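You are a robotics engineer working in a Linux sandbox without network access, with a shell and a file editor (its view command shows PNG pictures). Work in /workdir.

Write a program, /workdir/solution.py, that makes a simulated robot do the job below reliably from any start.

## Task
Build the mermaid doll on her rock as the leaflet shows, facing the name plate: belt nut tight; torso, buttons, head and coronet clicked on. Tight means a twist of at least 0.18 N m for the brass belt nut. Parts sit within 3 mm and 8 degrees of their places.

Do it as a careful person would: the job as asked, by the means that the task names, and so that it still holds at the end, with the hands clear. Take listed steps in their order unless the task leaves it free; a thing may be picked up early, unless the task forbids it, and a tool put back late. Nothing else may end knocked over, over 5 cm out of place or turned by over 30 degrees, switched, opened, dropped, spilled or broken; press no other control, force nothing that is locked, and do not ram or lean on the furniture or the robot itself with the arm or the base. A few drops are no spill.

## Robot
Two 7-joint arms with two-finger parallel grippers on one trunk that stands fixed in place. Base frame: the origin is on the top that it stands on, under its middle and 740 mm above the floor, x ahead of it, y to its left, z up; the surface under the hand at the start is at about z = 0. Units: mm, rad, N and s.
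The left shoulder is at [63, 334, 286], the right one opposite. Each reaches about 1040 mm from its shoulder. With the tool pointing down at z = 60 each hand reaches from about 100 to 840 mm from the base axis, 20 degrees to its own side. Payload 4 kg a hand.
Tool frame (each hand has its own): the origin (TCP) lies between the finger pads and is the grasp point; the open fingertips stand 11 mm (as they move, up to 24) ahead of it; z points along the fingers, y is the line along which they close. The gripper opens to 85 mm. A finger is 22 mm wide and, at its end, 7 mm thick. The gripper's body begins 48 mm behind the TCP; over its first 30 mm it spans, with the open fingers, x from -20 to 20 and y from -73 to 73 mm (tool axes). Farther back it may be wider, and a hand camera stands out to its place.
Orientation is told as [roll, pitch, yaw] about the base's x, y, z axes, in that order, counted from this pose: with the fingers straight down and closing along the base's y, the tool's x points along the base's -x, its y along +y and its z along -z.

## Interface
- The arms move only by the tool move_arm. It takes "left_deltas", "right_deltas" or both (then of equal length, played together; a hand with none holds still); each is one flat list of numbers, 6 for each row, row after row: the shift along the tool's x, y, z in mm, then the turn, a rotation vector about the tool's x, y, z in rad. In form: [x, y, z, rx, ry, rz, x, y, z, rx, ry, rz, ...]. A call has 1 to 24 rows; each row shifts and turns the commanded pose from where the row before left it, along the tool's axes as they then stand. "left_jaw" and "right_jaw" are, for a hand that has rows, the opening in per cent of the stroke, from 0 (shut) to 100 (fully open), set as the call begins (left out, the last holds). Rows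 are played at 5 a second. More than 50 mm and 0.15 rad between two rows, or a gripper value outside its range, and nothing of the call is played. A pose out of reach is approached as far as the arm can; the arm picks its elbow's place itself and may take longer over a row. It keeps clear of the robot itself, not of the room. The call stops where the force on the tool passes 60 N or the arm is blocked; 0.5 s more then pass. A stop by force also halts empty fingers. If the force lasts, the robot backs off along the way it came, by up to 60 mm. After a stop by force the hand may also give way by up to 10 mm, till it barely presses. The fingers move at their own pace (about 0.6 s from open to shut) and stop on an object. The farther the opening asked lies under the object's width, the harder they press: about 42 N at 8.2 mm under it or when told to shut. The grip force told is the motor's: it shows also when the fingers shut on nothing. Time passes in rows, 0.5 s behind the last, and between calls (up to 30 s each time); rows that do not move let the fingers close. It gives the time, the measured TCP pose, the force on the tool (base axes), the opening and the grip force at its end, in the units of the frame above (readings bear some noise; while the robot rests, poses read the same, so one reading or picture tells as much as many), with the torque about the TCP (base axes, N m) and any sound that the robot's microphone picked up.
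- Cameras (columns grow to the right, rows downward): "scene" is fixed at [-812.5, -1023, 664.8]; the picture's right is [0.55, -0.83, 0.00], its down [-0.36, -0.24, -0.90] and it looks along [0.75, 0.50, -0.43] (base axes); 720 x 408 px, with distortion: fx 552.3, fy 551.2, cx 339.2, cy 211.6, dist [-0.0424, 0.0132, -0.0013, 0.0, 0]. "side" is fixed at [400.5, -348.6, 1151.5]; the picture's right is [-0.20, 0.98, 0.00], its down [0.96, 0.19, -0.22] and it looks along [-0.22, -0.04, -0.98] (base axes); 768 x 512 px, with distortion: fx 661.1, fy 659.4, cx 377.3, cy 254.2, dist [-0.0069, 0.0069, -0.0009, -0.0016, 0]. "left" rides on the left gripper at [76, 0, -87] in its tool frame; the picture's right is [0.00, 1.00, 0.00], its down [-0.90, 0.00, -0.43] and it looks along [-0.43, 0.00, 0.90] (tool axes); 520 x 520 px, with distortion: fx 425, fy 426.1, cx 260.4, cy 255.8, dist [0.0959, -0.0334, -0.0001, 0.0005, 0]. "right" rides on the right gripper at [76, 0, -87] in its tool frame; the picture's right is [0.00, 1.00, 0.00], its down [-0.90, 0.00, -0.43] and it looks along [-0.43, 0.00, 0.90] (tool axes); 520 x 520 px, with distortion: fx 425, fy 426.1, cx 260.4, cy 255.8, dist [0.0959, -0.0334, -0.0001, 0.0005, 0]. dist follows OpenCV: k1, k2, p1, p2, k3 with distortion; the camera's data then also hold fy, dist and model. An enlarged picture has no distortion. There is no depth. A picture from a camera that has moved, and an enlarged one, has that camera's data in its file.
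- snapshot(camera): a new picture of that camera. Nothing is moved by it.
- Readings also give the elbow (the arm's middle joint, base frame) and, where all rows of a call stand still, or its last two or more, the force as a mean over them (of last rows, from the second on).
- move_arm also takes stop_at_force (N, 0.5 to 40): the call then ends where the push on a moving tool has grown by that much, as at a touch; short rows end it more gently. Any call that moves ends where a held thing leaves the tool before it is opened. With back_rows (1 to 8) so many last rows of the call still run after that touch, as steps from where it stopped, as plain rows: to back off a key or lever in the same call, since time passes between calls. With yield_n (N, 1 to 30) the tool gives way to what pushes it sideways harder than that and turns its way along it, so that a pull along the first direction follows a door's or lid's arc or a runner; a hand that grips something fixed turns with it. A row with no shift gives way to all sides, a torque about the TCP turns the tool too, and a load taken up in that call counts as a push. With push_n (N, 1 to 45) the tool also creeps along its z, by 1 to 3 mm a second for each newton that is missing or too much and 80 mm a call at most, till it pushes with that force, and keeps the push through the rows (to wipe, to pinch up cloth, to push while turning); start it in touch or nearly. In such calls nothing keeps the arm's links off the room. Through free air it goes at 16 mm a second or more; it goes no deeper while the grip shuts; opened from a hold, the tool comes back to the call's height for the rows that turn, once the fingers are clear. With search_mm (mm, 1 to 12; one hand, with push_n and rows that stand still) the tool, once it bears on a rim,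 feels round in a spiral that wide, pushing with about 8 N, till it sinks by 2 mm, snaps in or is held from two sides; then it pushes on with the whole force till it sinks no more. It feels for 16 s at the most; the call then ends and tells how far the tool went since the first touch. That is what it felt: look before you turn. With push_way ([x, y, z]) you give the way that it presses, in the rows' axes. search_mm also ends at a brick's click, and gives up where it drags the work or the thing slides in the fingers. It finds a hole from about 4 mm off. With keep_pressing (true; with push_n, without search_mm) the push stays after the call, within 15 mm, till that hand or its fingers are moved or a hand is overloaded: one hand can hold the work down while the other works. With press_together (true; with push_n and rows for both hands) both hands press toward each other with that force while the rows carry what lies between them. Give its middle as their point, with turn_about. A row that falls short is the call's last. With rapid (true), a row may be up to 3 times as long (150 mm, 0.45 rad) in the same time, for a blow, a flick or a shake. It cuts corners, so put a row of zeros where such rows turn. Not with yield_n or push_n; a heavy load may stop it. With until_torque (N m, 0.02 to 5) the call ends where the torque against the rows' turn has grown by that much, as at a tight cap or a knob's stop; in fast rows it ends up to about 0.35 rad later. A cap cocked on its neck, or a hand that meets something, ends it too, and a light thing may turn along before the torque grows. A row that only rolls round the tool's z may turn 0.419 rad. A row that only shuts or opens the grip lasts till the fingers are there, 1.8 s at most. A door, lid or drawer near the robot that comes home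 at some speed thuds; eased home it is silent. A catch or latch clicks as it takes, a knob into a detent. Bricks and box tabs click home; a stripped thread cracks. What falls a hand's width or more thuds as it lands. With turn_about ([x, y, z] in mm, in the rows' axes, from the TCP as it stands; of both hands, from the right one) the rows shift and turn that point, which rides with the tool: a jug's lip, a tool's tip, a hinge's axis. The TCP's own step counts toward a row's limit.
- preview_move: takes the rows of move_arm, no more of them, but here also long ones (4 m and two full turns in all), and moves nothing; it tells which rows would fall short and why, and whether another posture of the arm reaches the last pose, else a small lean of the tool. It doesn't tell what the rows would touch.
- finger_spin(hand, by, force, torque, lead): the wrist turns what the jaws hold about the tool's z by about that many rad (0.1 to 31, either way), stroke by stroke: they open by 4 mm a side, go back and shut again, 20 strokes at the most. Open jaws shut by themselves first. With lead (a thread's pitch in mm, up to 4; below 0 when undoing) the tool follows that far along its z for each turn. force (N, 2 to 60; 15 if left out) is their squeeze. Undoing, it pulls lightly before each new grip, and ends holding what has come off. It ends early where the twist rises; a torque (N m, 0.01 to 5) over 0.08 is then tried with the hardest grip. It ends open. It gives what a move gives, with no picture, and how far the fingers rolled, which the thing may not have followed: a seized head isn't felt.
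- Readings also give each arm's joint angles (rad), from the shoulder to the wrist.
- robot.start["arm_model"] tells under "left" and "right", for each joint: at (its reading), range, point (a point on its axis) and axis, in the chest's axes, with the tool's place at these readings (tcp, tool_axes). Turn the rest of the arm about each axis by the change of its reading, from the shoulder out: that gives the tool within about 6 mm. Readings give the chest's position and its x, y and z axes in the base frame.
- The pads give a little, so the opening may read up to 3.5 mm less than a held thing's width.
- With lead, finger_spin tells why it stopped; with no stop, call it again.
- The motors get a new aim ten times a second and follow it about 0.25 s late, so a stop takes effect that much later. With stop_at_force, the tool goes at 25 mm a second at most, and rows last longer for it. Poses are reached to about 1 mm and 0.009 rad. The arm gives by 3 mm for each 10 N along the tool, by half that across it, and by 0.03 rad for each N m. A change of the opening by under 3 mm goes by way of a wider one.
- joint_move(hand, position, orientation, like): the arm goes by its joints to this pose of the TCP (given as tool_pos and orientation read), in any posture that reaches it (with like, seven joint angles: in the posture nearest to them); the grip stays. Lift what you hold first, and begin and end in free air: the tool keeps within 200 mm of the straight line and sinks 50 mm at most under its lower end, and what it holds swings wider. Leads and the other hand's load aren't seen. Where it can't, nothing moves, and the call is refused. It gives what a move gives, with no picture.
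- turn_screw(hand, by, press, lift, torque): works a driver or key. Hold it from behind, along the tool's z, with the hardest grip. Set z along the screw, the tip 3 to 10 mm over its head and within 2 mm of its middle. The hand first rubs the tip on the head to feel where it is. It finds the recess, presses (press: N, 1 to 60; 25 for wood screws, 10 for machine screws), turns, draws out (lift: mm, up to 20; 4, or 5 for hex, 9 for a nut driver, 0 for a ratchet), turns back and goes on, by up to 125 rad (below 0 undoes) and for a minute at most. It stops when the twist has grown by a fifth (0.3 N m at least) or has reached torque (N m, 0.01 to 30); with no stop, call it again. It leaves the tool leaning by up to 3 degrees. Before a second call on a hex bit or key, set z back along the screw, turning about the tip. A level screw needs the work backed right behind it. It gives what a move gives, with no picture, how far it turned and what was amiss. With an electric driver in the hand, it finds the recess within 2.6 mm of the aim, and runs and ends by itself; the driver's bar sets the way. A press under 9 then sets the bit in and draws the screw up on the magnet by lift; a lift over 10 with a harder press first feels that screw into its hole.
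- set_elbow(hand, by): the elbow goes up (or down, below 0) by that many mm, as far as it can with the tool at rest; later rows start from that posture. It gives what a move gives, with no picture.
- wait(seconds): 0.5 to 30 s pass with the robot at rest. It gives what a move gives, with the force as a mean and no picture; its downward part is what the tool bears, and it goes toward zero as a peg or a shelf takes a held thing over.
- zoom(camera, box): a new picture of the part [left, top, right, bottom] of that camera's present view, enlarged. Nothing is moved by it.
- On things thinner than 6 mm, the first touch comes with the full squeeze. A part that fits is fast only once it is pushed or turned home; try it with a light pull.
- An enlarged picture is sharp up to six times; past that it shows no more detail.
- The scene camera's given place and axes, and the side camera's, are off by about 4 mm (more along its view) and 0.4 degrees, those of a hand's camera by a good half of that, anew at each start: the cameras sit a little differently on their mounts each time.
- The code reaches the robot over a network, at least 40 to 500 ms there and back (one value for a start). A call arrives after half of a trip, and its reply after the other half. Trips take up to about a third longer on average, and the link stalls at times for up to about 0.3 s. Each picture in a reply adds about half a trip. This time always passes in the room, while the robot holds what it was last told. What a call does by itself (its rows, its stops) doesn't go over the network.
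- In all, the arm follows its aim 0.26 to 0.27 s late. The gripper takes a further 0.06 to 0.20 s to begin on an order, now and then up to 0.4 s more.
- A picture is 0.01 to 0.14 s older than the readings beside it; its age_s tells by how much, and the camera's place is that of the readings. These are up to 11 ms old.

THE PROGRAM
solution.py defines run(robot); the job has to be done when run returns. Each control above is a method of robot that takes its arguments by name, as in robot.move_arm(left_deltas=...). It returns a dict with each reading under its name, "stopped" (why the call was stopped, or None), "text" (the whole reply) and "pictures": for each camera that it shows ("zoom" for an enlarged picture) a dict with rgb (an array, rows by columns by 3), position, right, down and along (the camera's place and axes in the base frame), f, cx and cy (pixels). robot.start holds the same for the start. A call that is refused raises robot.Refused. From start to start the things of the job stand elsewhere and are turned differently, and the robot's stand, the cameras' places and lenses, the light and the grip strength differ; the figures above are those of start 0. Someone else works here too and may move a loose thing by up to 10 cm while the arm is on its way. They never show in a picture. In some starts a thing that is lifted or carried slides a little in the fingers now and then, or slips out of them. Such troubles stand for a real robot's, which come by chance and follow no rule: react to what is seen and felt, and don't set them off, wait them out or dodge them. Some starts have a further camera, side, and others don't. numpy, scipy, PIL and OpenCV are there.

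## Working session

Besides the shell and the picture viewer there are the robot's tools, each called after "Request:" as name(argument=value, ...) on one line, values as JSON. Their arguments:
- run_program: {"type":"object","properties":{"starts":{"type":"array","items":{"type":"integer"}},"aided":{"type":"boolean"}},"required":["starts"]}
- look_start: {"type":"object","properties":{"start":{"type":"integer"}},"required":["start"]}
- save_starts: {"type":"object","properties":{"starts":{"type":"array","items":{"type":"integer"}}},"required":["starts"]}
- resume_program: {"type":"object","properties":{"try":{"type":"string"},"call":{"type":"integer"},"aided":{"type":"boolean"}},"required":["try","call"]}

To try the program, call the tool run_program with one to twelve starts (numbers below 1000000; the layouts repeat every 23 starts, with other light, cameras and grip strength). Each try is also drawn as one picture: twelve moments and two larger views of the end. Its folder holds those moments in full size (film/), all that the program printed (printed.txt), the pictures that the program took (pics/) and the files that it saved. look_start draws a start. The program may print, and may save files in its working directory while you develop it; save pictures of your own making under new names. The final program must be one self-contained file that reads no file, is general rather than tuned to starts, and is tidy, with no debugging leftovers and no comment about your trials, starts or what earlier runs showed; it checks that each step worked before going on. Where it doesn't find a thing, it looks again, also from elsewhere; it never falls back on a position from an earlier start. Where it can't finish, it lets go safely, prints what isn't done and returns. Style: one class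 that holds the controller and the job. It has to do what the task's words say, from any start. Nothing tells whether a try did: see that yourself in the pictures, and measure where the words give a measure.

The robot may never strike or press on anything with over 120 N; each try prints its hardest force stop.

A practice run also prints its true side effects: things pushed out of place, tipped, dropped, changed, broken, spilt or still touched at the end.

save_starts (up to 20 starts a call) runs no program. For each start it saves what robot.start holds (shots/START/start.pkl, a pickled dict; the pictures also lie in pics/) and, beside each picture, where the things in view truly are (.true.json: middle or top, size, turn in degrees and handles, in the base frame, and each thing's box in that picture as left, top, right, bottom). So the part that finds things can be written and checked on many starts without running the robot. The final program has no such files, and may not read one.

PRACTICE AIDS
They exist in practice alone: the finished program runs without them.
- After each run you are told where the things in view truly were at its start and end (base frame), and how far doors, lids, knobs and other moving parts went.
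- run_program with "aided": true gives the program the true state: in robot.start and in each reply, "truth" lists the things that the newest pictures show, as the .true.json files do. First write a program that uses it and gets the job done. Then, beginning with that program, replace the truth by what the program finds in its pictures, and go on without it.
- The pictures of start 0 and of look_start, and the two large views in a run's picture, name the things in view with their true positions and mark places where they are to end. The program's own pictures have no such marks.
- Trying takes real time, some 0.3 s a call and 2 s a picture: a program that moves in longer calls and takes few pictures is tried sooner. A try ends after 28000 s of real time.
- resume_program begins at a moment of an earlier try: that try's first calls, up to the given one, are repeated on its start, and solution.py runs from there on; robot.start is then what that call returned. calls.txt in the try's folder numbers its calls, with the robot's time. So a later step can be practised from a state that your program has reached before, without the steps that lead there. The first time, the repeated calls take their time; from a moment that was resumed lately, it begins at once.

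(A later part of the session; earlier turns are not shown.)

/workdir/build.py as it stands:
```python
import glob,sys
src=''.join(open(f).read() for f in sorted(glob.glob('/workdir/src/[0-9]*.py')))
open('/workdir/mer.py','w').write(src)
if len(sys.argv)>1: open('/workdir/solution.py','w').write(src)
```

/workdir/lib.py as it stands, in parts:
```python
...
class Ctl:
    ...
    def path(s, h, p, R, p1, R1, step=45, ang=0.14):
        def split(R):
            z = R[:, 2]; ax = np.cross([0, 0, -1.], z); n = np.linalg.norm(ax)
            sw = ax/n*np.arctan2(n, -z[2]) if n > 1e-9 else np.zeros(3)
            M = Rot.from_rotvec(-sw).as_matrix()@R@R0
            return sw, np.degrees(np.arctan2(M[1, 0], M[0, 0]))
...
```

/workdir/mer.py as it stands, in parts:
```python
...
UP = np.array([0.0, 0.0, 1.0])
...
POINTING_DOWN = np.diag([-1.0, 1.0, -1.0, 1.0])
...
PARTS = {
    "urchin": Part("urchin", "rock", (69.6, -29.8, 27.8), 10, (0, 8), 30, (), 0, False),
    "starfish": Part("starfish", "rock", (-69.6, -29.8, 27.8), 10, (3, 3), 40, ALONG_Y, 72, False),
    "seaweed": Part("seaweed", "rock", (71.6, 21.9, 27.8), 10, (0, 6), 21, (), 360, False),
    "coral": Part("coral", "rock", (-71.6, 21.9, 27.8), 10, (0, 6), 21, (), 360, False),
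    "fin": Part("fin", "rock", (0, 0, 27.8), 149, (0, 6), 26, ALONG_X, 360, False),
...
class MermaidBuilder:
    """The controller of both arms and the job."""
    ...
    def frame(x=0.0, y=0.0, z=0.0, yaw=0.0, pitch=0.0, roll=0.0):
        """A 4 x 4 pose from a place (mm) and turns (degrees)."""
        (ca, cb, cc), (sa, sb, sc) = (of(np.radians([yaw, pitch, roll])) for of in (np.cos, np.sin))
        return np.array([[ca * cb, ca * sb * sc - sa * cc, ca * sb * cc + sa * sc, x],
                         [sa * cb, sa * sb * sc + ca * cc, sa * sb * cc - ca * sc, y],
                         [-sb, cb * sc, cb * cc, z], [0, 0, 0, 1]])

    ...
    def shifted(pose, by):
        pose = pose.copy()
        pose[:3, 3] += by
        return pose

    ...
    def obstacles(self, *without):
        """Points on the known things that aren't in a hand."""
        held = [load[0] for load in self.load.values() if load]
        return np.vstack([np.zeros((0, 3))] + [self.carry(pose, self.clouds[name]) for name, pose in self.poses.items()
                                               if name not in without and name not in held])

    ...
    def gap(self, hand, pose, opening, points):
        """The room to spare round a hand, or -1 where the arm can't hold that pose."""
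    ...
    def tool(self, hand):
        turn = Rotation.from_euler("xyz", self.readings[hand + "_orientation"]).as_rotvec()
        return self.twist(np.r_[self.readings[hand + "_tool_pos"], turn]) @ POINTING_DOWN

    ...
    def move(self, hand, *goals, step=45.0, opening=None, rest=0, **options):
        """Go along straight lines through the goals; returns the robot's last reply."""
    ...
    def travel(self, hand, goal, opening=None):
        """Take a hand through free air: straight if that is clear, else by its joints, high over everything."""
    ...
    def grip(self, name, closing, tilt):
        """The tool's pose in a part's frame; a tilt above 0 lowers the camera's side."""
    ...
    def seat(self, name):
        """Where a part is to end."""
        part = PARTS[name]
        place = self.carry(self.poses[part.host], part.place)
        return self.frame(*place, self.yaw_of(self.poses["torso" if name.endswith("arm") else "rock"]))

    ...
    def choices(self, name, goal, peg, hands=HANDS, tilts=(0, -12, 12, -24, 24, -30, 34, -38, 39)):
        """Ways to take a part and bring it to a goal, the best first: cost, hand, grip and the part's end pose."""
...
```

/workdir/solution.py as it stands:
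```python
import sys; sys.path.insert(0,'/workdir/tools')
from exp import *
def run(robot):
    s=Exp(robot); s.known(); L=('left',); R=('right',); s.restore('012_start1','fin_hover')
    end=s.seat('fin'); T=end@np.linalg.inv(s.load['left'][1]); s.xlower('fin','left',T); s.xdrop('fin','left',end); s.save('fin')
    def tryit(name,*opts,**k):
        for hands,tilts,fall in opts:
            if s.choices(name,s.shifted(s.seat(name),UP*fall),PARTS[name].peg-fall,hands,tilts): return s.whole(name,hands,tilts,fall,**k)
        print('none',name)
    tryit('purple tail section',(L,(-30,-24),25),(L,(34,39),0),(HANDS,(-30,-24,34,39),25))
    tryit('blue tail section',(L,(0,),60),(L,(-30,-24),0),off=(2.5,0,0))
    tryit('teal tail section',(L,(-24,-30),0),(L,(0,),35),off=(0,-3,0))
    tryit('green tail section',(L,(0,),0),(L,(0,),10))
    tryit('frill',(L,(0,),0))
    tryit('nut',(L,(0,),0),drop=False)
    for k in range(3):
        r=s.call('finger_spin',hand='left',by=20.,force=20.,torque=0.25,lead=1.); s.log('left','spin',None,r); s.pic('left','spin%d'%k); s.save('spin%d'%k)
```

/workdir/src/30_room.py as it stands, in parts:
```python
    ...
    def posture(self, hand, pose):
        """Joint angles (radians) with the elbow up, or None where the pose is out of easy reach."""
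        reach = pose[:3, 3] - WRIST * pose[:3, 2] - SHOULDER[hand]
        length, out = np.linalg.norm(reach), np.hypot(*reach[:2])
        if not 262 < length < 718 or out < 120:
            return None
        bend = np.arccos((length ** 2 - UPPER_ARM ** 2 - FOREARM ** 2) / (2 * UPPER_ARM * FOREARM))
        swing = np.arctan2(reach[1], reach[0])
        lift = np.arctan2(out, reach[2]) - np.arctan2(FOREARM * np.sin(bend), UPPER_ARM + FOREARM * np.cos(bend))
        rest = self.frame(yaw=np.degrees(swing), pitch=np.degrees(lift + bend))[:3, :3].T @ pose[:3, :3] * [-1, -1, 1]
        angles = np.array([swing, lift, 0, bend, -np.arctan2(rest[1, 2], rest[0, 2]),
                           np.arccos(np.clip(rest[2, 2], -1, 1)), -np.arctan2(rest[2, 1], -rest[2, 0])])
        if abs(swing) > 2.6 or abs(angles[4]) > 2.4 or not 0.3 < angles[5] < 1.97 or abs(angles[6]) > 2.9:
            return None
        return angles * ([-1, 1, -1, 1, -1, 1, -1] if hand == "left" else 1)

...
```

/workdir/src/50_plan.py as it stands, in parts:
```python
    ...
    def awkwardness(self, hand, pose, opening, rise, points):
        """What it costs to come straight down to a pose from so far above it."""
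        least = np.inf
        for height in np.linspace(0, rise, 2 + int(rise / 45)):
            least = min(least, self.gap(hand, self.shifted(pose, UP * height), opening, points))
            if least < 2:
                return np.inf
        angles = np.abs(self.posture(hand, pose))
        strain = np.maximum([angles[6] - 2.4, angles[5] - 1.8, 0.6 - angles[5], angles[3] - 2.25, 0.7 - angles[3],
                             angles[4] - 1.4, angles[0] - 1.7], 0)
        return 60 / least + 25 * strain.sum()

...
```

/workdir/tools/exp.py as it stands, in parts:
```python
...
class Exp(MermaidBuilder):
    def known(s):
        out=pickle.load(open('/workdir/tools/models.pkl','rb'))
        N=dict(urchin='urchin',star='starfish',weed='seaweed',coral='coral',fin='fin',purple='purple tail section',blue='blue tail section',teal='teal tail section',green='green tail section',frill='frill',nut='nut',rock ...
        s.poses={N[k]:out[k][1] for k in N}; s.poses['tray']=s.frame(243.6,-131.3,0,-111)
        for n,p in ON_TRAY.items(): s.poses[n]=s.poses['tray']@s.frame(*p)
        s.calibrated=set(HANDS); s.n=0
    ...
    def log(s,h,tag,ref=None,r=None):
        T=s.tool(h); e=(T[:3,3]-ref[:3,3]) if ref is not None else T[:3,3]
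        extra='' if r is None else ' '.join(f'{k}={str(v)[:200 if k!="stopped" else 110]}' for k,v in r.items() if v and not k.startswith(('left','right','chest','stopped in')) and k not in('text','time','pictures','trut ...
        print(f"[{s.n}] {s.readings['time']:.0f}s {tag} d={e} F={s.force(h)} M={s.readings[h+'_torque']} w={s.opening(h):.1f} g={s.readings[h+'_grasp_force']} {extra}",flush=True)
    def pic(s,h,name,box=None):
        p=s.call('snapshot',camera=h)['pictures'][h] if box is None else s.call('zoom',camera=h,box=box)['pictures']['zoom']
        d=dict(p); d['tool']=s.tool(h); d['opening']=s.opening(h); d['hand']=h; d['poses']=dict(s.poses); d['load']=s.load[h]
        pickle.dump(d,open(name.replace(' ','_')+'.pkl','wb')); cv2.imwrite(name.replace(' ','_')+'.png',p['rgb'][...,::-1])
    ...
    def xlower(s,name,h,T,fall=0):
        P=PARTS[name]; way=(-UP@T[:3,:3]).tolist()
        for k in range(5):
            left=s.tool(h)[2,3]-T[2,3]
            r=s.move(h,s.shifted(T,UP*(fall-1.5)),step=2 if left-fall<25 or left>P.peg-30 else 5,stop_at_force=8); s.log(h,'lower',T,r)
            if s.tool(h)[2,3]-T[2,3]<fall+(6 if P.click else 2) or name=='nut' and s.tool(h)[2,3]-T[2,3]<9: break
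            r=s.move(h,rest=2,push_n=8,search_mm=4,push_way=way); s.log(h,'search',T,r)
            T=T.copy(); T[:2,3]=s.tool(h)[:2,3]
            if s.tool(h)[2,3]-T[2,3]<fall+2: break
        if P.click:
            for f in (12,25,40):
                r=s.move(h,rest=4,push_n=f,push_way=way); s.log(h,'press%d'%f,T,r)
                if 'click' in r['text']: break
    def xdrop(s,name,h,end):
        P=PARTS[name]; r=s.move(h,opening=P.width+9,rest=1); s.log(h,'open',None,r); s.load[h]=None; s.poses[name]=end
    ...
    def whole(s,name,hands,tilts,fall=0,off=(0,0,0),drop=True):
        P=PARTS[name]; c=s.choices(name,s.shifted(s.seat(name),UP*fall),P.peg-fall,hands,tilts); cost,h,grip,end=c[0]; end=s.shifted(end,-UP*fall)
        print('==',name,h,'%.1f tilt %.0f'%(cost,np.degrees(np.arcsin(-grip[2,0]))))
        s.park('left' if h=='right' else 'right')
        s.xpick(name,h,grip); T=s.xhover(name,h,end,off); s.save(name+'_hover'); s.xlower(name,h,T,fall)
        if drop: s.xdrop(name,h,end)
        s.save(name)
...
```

View /tmp/h.png

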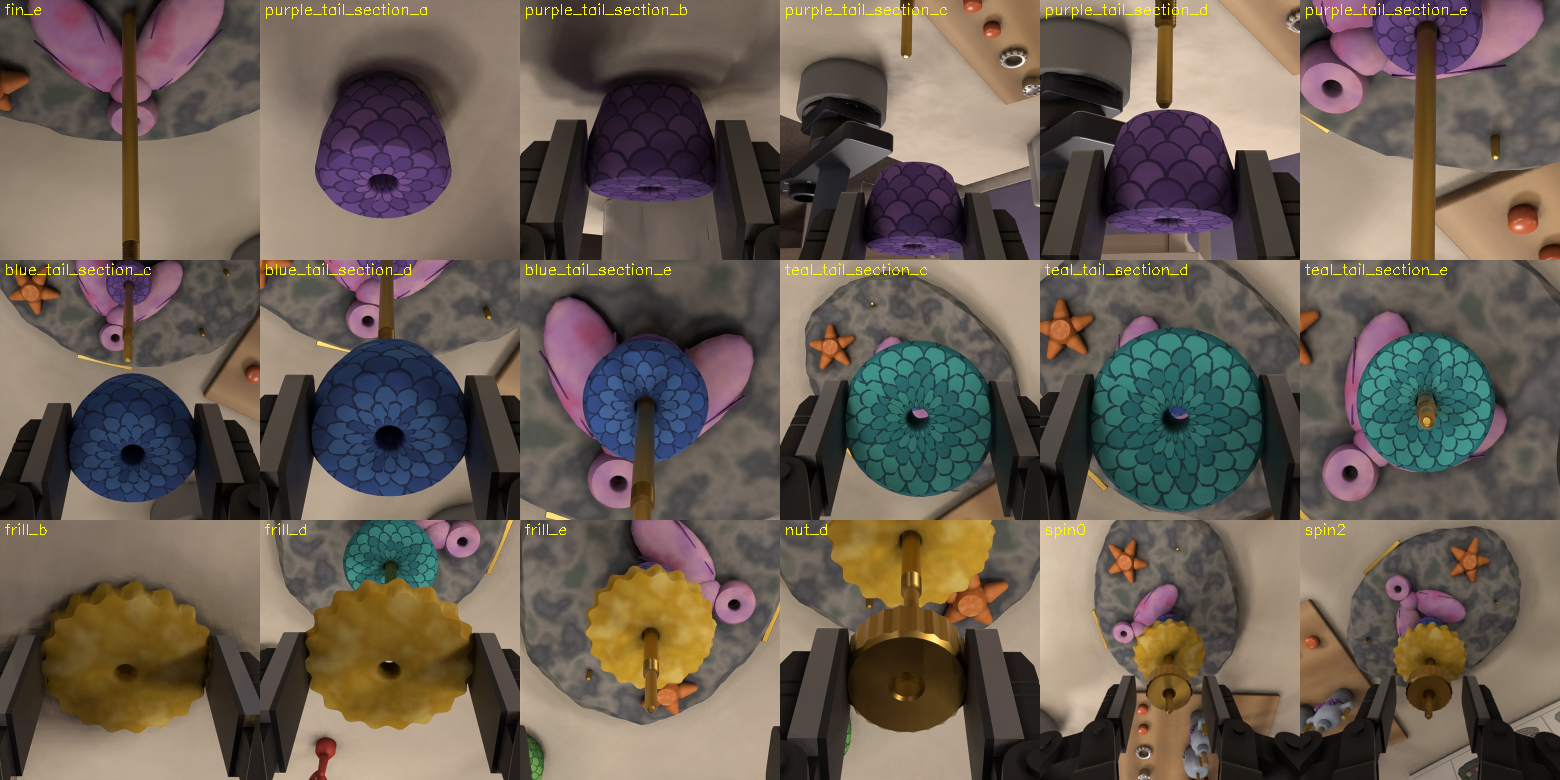

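```bash
cd /workdir
ls -l --time-style=full-iso runs/013_start1/{solution.py,fin_e.png,purple_tail_section_a.png,purple_tail_section_e.png,blue_tail_section_e.png,nut_d.png,spin0.png,spin1.png,spin2.png,film.png} | cut -c30-; cat > /tmp/t.py <<'E'
import sys; sys.path.insert(0,'/workdir/tools')
from layouts import *
np.set_printoptions(precision=2,suppress=True)
M=MermaidBuilder(Fake); M.poses,M.load,_,_=pickle.load(open('/workdir/runs/013_start1/state_teal_tail_section.pkl','rb'))
n='green tail section'; pts=M.obstacles(n)
for c in range(0,360,45):
    g=M.grip(n,c,0); print(c,[round(M.gap('left',M.shifted(P@g,UP*z),66,pts),1) for P in (M.poses[n],M.seat(n)) for z in (0,35,70,105)])
print(M.poses[n],M.choices(n,M.seat(n),65,('left',),(0,))[:1])
E
python3 /tmp/t.py
```

```text
022 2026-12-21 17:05:36.534062563 +0000 runs/013_start1/blue_tail_section_e.png
438 1970-01-01 00:00:00.000000000 +0000 runs/013_start1/film.png
099 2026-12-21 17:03:27.510058116 +0000 runs/013_start1/fin_e.png
152 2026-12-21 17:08:16.262068068 +0000 runs/013_start1/nut_d.png
217 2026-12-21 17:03:32.530058289 +0000 runs/013_start1/purple_tail_section_a.png
669 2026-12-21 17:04:37.810060539 +0000 runs/013_start1/purple_tail_section_e.png
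078 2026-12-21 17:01:28.731648598 +0000 runs/013_start1/solution.py
812 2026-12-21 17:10:31.970072745 +0000 runs/013_start1/spin0.png
722 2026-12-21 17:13:03.742077975 +0000 runs/013_start1/spin1.png
436 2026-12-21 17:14:31.974081016 +0000 runs/013_start1/spin2.png
0 [-1.0, -1.0, -1.0, -1.0, np.float64(15.2), 30.0, 30.0, 30.0]
45 [-1.0, 30.0, 30.0, 30.0, -1.0, -1.0, -1.0, -1.0]
90 [-1.0, 30.0, 30.0, 30.0, np.float64(15.2), 30.0, 30.0, 30.0]
135 [-1.0, 30.0, 30.0, 30.0, np.float64(15.2), 30.0, 30.0, 30.0]
180 [-1.0, 30.0, 30.0, 30.0, np.float64(15.2), 30.0, 30.0, 30.0]
225 [-1.0, 30.0, 30.0, 30.0, np.float64(15.2), 30.0, 30.0, 30.0]
270 [-1.0, 30.0, 30.0, 30.0, np.float64(15.2), 30.0, 30.0, 30.0]
315 [-1.0, 30.0, 30.0, 30.0, np.float64(15.2), 30.0, 30.0, 30.0]
[[  1.    -0.     0.   371.47]
 [  0.     1.    -0.   263.76]
 [ -0.     0.     1.     0.  ]
 [  0.     0.     0.     1.  ]] []
```

```bash
cd /workdir; python3 - <<'E'
s=open('/workdir/src/30_room.py').read()
i=s.index('        angles = np.array([swing'); j=s.index('        return angles *')
s=s[:i]+'''        if abs(rest[1, 2]) < 0.03:
            wrist = 0.0, np.arctan2(rest[0, 2], rest[2, 2]), np.arctan2(-rest[1, 0], rest[1, 1])
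        else:
            wrist = -np.arctan2(rest[1, 2], rest[0, 2]), np.arccos(rest[2, 2]), -np.arctan2(rest[2, 1], -rest[2, 0])
        if abs(swing) > 2.6 or abs(wrist[0]) > 2.0 or abs(wrist[1]) > 1.97 or abs(wrist[2]) > 2.9:
            return None
        angles = np.array([swing, lift, 0, bend, *wrist])
'''+s[j:]
open('/workdir/src/30_room.py','w').write(s)
s=open('/workdir/src/50_plan.py').read()
s=s.replace("angles[5] - 1.8, 0.6 - angles[5], angles[3]","angles[5] - 1.8, 0.3 - angles[5], angles[3]").replace("angles[4] - 1.4","angles[4] - 1.1")
open('/workdir/src/50_plan.py','w').write(s)
s=open('/workdir/tools/exp.py').read()
s=s.replace('''                if 'click' in r['text']: break''','''                if 'click' in r['text']: break
            z=s.tool(h); r=s.move(h,s.shifted(z,UP*1.5),step=1,rest=2); s.log(h,'pull',T,r); s.move(h,z)''')
s=s.replace("for f in (12,25,40):","for f in (10,20,30,40):").replace("            if s.tool(h)[2,3]-T[2,3]<fall+(6 if","            if s.tool(h)[2,3]-T[2,3]<fall+(4 if")
s=s.replace("        print(f\"[{s.n}]","        extra=extra.replace('the force on the tool changed by as much as was asked','FORCE').split('; the commanded')[0]+' '.join(str(v) for k,v in (r or {}).items() if 'first touch' in k)\n        if 'near' in tag or tag in ('lifted','hover','down'): return\n        print(f\"[{s.n}]")
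open('/workdir/tools/exp.py','w').write(s)
E
python3 build.py
cat > solution.py <<'E'
import sys; sys.path.insert(0,'/workdir/tools')
from exp import *
def run(robot):
    s=Exp(robot); s.known(); L=('left',); R=('right',)
    for name in list(PARTS)[11:]:
        try: s.whole(name,L,(0,-12,12))
        except Setback as e: print('SETBACK',e); break
    s.travel('left',s.frame(200,150,330,200)@s.frame(pitch=-35)@POINTING_DOWN); s.pic('left','end')
E
```

```text
(no output)
```

Request:
run_program(starts=[1,24])

```text
start 1: the program ran to its end; ended at 247 s after 113 calls; force stops 0; side effects: none; picture: runs/014_start1/film.png
truly, at the start (base frame, mm): display rock middle [279.0, 101.0, 88.0], turned -99.0 degrees; pink tail fin middle [172.0, 257.0, 6.0], turned -126.0 degrees; purple tail section middle [183.0, 428.0, 12.0], turned -80.0 degrees; blue tail section middle [452.0, 266.0, 12.0], turned -99.0 degrees; teal tail section middle [394.0, 346.0, 12.0], turned -99.0 degrees; green tail section middle [371.0, 264.0, 12.0], turned -99.0 degrees; yellow hip frill middle [492.0, 329.0, 5.0], turned -97.0 degrees; right doll arm middle [325.0, -118.0, 53.0], turned -111.0 degrees; left doll arm middle [299.0, -186.0, 53.0], turned -111.0 degrees; pearl necklace middle [160.0, -110.0, 12.0], turned -111.0 degrees; red yarn wig middle [222.0, -191.0, 47.0], turned -111.0 degrees; red coral middle [320.0, 357.0, 31.0], turned -99.0 degrees; felt seaweed middle [308.0, 428.0, 35.0], turned -134.0 degrees; orange starfish middle [234.0, 336.0, 7.0], turned -134.0 degrees; white sea urchin middle [537.0, 392.0, 10.0], turned -113.0 degrees; brass belt nut middle [416.0, 424.0, 6.0], turned -99.0 degrees
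truly, at the end (base frame, mm): display rock middle [281.0, 116.0, 88.0], turned -106.0 degrees; pink tail fin middle [172.0, 257.0, 6.0], turned -126.0 degrees; purple tail section middle [183.0, 428.0, 12.0], turned -80.0 degrees; blue tail section middle [452.0, 266.0, 12.0], turned -99.0 degrees; teal tail section middle [394.0, 346.0, 12.0], turned -99.0 degrees; green tail section middle [371.0, 264.0, 12.0], turned -99.0 degrees; yellow hip frill middle [492.0, 329.0, 5.0], turned -97.0 degrees; right doll arm middle [274.0, 154.0, 180.0], turned -107.0 degrees; left doll arm middle [383.0, 50.0, 7.0], turned 79.0 degrees; pearl necklace middle [160.0, -109.0, 12.0], turned -111.0 degrees; red yarn wig middle [222.0, -190.0, 47.0], turned -111.0 degrees; red coral middle [320.0, 357.0, 31.0], turned -99.0 degrees; felt seaweed middle [308.0, 428.0, 35.0], turned -134.0 degrees; orange starfish middle [234.0, 336.0, 7.0], turned -134.0 degrees; white sea urchin middle [537.0, 392.0, 10.0], turned -113.0 degrees; brass belt nut middle [416.0, 424.0, 6.0], turned -99.0 degrees
.4  6.8] F=[-4.1  2.8  0.5] M=[0.08, 0.0, -0.04] w=15.2 g=39.2 stopped=stopped in row 3 (left hand): FORCE
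[49] 116s search d=[-1.6  4.   6.5] F=[ 3.6 -2.2 -3.6] M=[0.05, -0.07, 0.06] w=15.2 g=38.8 stopped=stopped in row 2 (left hand): it sank and bears again, or is held from two sides[1.3, 2.4, -0.3]
[50] 117s lower d=[-0.2  0.2  6.5] F=[ 1.5 -2.2 -0.8] M=[0.03, -0.01, 0.01] w=15.2 g=38.8 stopped=stopped in row 4 (left hand): FORCE
[51] 135s search d=[0.9 1.1 1.7] F=[-5.6 -6.2  9.6] M=[0.1, -0.05, 0.04] w=15.2 g=38.8 the left tool went since the first touch=[1.1, 0.6, -4.8][1.1, 0.6, -4.8]
[52] 137s open d=[288.9 144.2 222.4] F=[-0.3  0.5  0.7] M=[0.01, -0.03, 0.03] w=25.2 g=0.1 
STATE right arm 54
== left arm left 16.2 tilt -0
[62] 151s shut d=[-0.7  0.9 -0. ] F=[ 1.2 -0.3  0.5] M=[0.0, -0.02, 0.0] w=16.0 g=38.8 
[73] 169s settled d=[-0.1 -0.5  0.3] F=[-0.2  0.2  0.1] M=[0.03, -0.02, 0.01] w=16.1 g=38.5 
STATE left arm_hover 74
[75] 173s lower d=[ 0.4  0.8 -1.6] F=[-0.3 -0.4 -0.7] M=[0.02, -0.02, 0.01] w=16.1 g=38.5 
[76] 175s open d=[275.3  71.3 220. ] F=[-0.7 -0.2  0.2] M=[0.0, 0.01, -0.01] w=25.3 g=0.1 
STATE left arm 78
== right button left 9.0 tilt -0
[86] 198s shut d=[ 1.2 -0.9 -0.2] F=[-0.1  0.4 -0.1] M=[-0.01, -0.01, -0.01] w=16.0 g=38.9 
[95] 210s settled d=[-0.2  0.2  0.7] F=[-0.8 -1.1  8.9] M=[-0.06, 0.03, 0.01] w=16.0 g=38.8 
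STATE right button_hover 96
[97] 213s lower d=[-0.6  2.1 10.3] F=[ 0.4  0.5 -0.4] M=[0.06, -0.01, 0.02] w=16.0 g=38.8 stopped=stopped in row 4 (left hand): FORCE
[98] 218s search d=[-1.3  5.2  3.4] F=[0.  0.3 1.3] M=[0.01, 0.02, 0.0] w=16.0 g=38.1 stopped=stopped in row 2 (left hand): it sank and bears again, or is held from two sides[-1.4, 4.0, -7.0]
[99] 219s lower d=[ 0.2 -0.3  3.4] F=[ 0.9 -0.4  1.5] M=[-0.02, 0.0, -0.01] w=16.0 g=39.1 stopped=stopped in row 3 (left hand): FORCE
[100] 221s press10 d=[ 0.3 -0.3  3.1] F=[-1.7  2.2  9.5] M=[-0.02, -0.02, -0.01] w=16.0 g=38.6 
[101] 223s press20 d=[ 0.4 -0.3  3. ] F=[-5.   4.9 22.2] M=[0.02, 0.08, -0.03] w=16.0 g=38.5 
[102] 224s press30 d=[ 0.4 -0.3  2.9] F=[-5.1  5.6 29.1] M=[0.07, 0.15, -0.06] w=16.0 g=38.3 
[103] 226s press40 d=[ 0.7 -0.5  2.8] F=[-7.3  8.8 40.8] M=[0.0, 0.19, -0.03] w=16.0 g=38.9 
[104] 228s pull d=[ 0.8 -0.8  2.8] F=[-5.5  9.2 37.3] M=[0.11, 0.19, -0.05] w=16.0 g=38.4 
[106] 231s open d=[283.7 131.8 239. ] F=[-0.6  0.4  0.5] M=[-0.04, -0.02, 0.04] w=24.9 g=0.1 
STATE right button 108
== left button left 8.5 tilt -0
SETBACK the left hand fell short

start 24: the program ran to its end; ended at 262 s after 115 calls; force stops 0; side effects: none; picture: runs/014_start24/film.png
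truly, at the start (base frame, mm): display rock middle [279.0, 101.0, 88.0], turned -99.0 degrees; pink tail fin middle [172.0, 257.0, 6.0], turned -126.0 degrees; purple tail section middle [183.0, 428.0, 12.0], turned -80.0 degrees; blue tail section middle [452.0, 266.0, 12.0], turned -99.0 degrees; teal tail section middle [394.0, 346.0, 12.0], turned -99.0 degrees; green tail section middle [371.0, 264.0, 12.0], turned -99.0 degrees; yellow hip frill middle [492.0, 329.0, 5.0], turned -97.0 degrees; right doll arm middle [325.0, -118.0, 53.0], turned -111.0 degrees; left doll arm middle [299.0, -186.0, 53.0], turned -111.0 degrees; pearl necklace middle [160.0, -110.0, 12.0], turned -111.0 degrees; red yarn wig middle [222.0, -191.0, 47.0], turned -111.0 degrees; red coral middle [320.0, 357.0, 31.0], turned -99.0 degrees; felt seaweed middle [308.0, 428.0, 35.0], turned -134.0 degrees; orange starfish middle [234.0, 336.0, 7.0], turned -134.0 degrees; white sea urchin middle [537.0, 392.0, 10.0], turned -113.0 degrees; brass belt nut middle [416.0, 424.0, 6.0], turned -99.0 degrees
truly, at the end (base frame, mm): display rock middle [276.0, 115.0, 88.0], turned -98.0 degrees; pink tail fin middle [172.0, 257.0, 6.0], turned -126.0 degrees; purple tail section middle [183.0, 428.0, 12.0], turned -80.0 degrees; blue tail section middle [452.0, 266.0, 12.0], turned -99.0 degrees; teal tail section middle [394.0, 346.0, 12.0], turned -99.0 degrees; green tail section middle [371.0, 264.0, 12.0], turned -99.0 degrees; yellow hip frill middle [492.0, 329.0, 5.0], turned -97.0 degrees; right doll arm middle [263.0, 151.0, 180.0], turned -99.0 degrees; left doll arm middle [283.0, 33.0, 40.0], turned 101.0 degrees; pearl necklace middle [160.0, -110.0, 12.0], turned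 -111.0 degrees; red yarn wig middle [223.0, -191.0, 47.0], turned -111.0 degrees; red coral middle [320.0, 357.0, 31.0], turned -99.0 degrees; felt seaweed middle [308.0, 428.0, 35.0], turned -134.0 degrees; orange starfish middle [234.0, 336.0, 7.0], turned -134.0 degrees; white sea urchin middle [537.0, 392.0, 10.0], turned -113.0 degrees; brass belt nut middle [416.0, 424.0, 6.0], turned -99.0 degrees
0.01] w=15.8 g=31.2 the left tool went since the first touch=[-2.4, 6.3, 0.7][-2.4, 6.3, 0.7]
[55] 140s lower d=[-0.1 -2.3  2.7] F=[-1.6 -1.8  0.5] M=[-0.03, 0.01, 0.0] w=15.8 g=30.6 stopped=stopped in row 3 (left hand): FORCE
[56] 157s search d=[1.  1.4 3. ] F=[-6.3  4.8  4.2] M=[0.09, 0.09, -0.06] w=15.8 g=30.2 the left tool went since the first touch=[1.0, 3.9, 0.3][1.0, 3.9, 0.3]
[57] 159s open d=[280.7 144.3 223.8] F=[-1.3  0.6  0.1] M=[-0.01, 0.03, -0.02] w=25.4 g=0.0 
STATE right arm 59
== left arm left 16.2 tilt -0
[67] 170s shut d=[ 0.1  0.4 -0.1] F=[-0.7  0.9 -0.3] M=[0.02, 0.04, -0.01] w=16.0 g=31.3 
[76] 182s settled d=[-0.5  0.2  0.2] F=[-0.6 -0.1  1.1] M=[-0.01, 0.02, 0.0] w=16.0 g=31.3 
STATE left arm_hover 77
[78] 186s lower d=[0.1 0.6 6.1] F=[-0.6 -0.4  1.9] M=[0.04, 0.01, 0.01] w=16.0 g=30.8 stopped=stopped in row 12 (left hand): FORCE
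[79] 198s search d=[  1.   -5.  -74.1] F=[ 0.   0.7 -0.6] M=[0.01, 0.02, 0.02] w=16.0 g=30.4 the left tool went since the first touch=[0.8, -5.5, -80.0][0.8, -5.5, -80.0]
[80] 199s open d=[275.8  65.7 147. ] F=[ 0.3 -0.3 -0.4] M=[0.02, -0.02, 0.03] w=25.3 g=0.1 
STATE left arm 82
== right button left 9.0 tilt -0
[90] 220s shut d=[-0.   0.   0.7] F=[ 0.8 -0.1 -0.5] M=[0.01, 0.01, -0.02] w=15.9 g=30.9 
[97] 228s settled d=[0.2 0.  0. ] F=[-0.4 -0.5 -0.2] M=[-0.03, -0.03, 0.01] w=15.9 g=30.6 
STATE right button_hover 98
[99] 229s lower d=[ 0.5 -0.1 10.8] F=[0.4 0.  0.6] M=[0.01, 0.02, -0.01] w=15.9 g=30.8 stopped=stopped in row 4 (left hand): FORCE
[100] 238s search d=[-0.5  3.4  3.7] F=[-0.8 -0.7  0.3] M=[-0.05, -0.03, 0.0] w=15.9 g=30.6 stopped=stopped in row 2 (left hand): it sank and bears again, or is held from two sides[-1.0, 3.5, -7.2]
[101] 240s lower d=[-0.1 -0.1  3.7] F=[-0.3  0.3  2. ] M=[0.01, -0.02, -0.02] w=15.9 g=31.2 stopped=stopped in row 3 (left hand): FORCE
[102] 241s press10 d=[-0.1 -0.1  3.3] F=[-1.9  1.3  9.8] M=[-0.05, 0.08, -0.03] w=15.9 g=30.9 
[103] 242s press20 d=[-0.2  0.1  2.6] F=[-3.2  2.8 20.5] M=[-0.06, 0.21, -0.02] w=15.9 g=30.6 
[104] 244s press30 d=[-0.1  0.1  2.4] F=[-5.5  5.8 28.6] M=[-0.07, 0.41, -0.02] w=15.9 g=30.8 
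[105] 245s press40 d=[0.  0.2 2.3] F=[-6.9  9.3 40.7] M=[-0.03, 0.57, -0.01] w=15.9 g=30.8 
[106] 247s pull d=[0.  0.2 2.3] F=[-4.7  6.5 36.3] M=[-0.07, 0.5, -0.03] w=15.9 g=30.1 
[108] 249s open d=[283.3 131.7 239.1] F=[-0.3  0.9 -1.1] M=[0.01, -0.01, 0.01] w=24.7 g=0.0 
STATE right button 110
== left button left 8.5 tilt -0
SETBACK the left hand fell short
```

```bash
cd /workdir; ls; ls -la runs | tail -20
```

```text
__pycache__
build.py
dev.py
grid.py
lib.py
mer.py
pics
runs
shots
solution.py
src
start0
tools
total 68
drwxr-xr-x 15 agent agent  4096 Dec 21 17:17 .
drwxr-xr-x  9 agent agent  4096 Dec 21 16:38 ..
drwxr-xr-x  4 agent agent  4096 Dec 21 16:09 003_start1
drwxr-xr-x  4 agent agent  4096 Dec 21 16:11 004_start1
drwxr-xr-x  4 agent agent  4096 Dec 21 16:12 005_start1
drwxr-xr-x  4 agent agent  4096 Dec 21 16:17 006_start1
drwxr-xr-x  4 agent agent  4096 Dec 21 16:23 007_start1
drwxr-xr-x  4 agent agent  4096 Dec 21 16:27 008_start1
drwxr-xr-x  4 agent agent 12288 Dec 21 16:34 009_start1
drwxr-xr-x  4 agent agent  4096 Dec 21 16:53 010_start1
drwxr-xr-x  4 agent agent  4096 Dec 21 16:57 011_start1
drwxr-xr-x  4 agent agent  4096 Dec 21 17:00 012_start1
drwxr-xr-x  4 agent agent  4096 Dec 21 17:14 013_start1
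drwxr-xr-x  4 agent agent  4096 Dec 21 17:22 014_start1
drwxr-xr-x  4 agent agent  4096 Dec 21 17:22 014_start24
```

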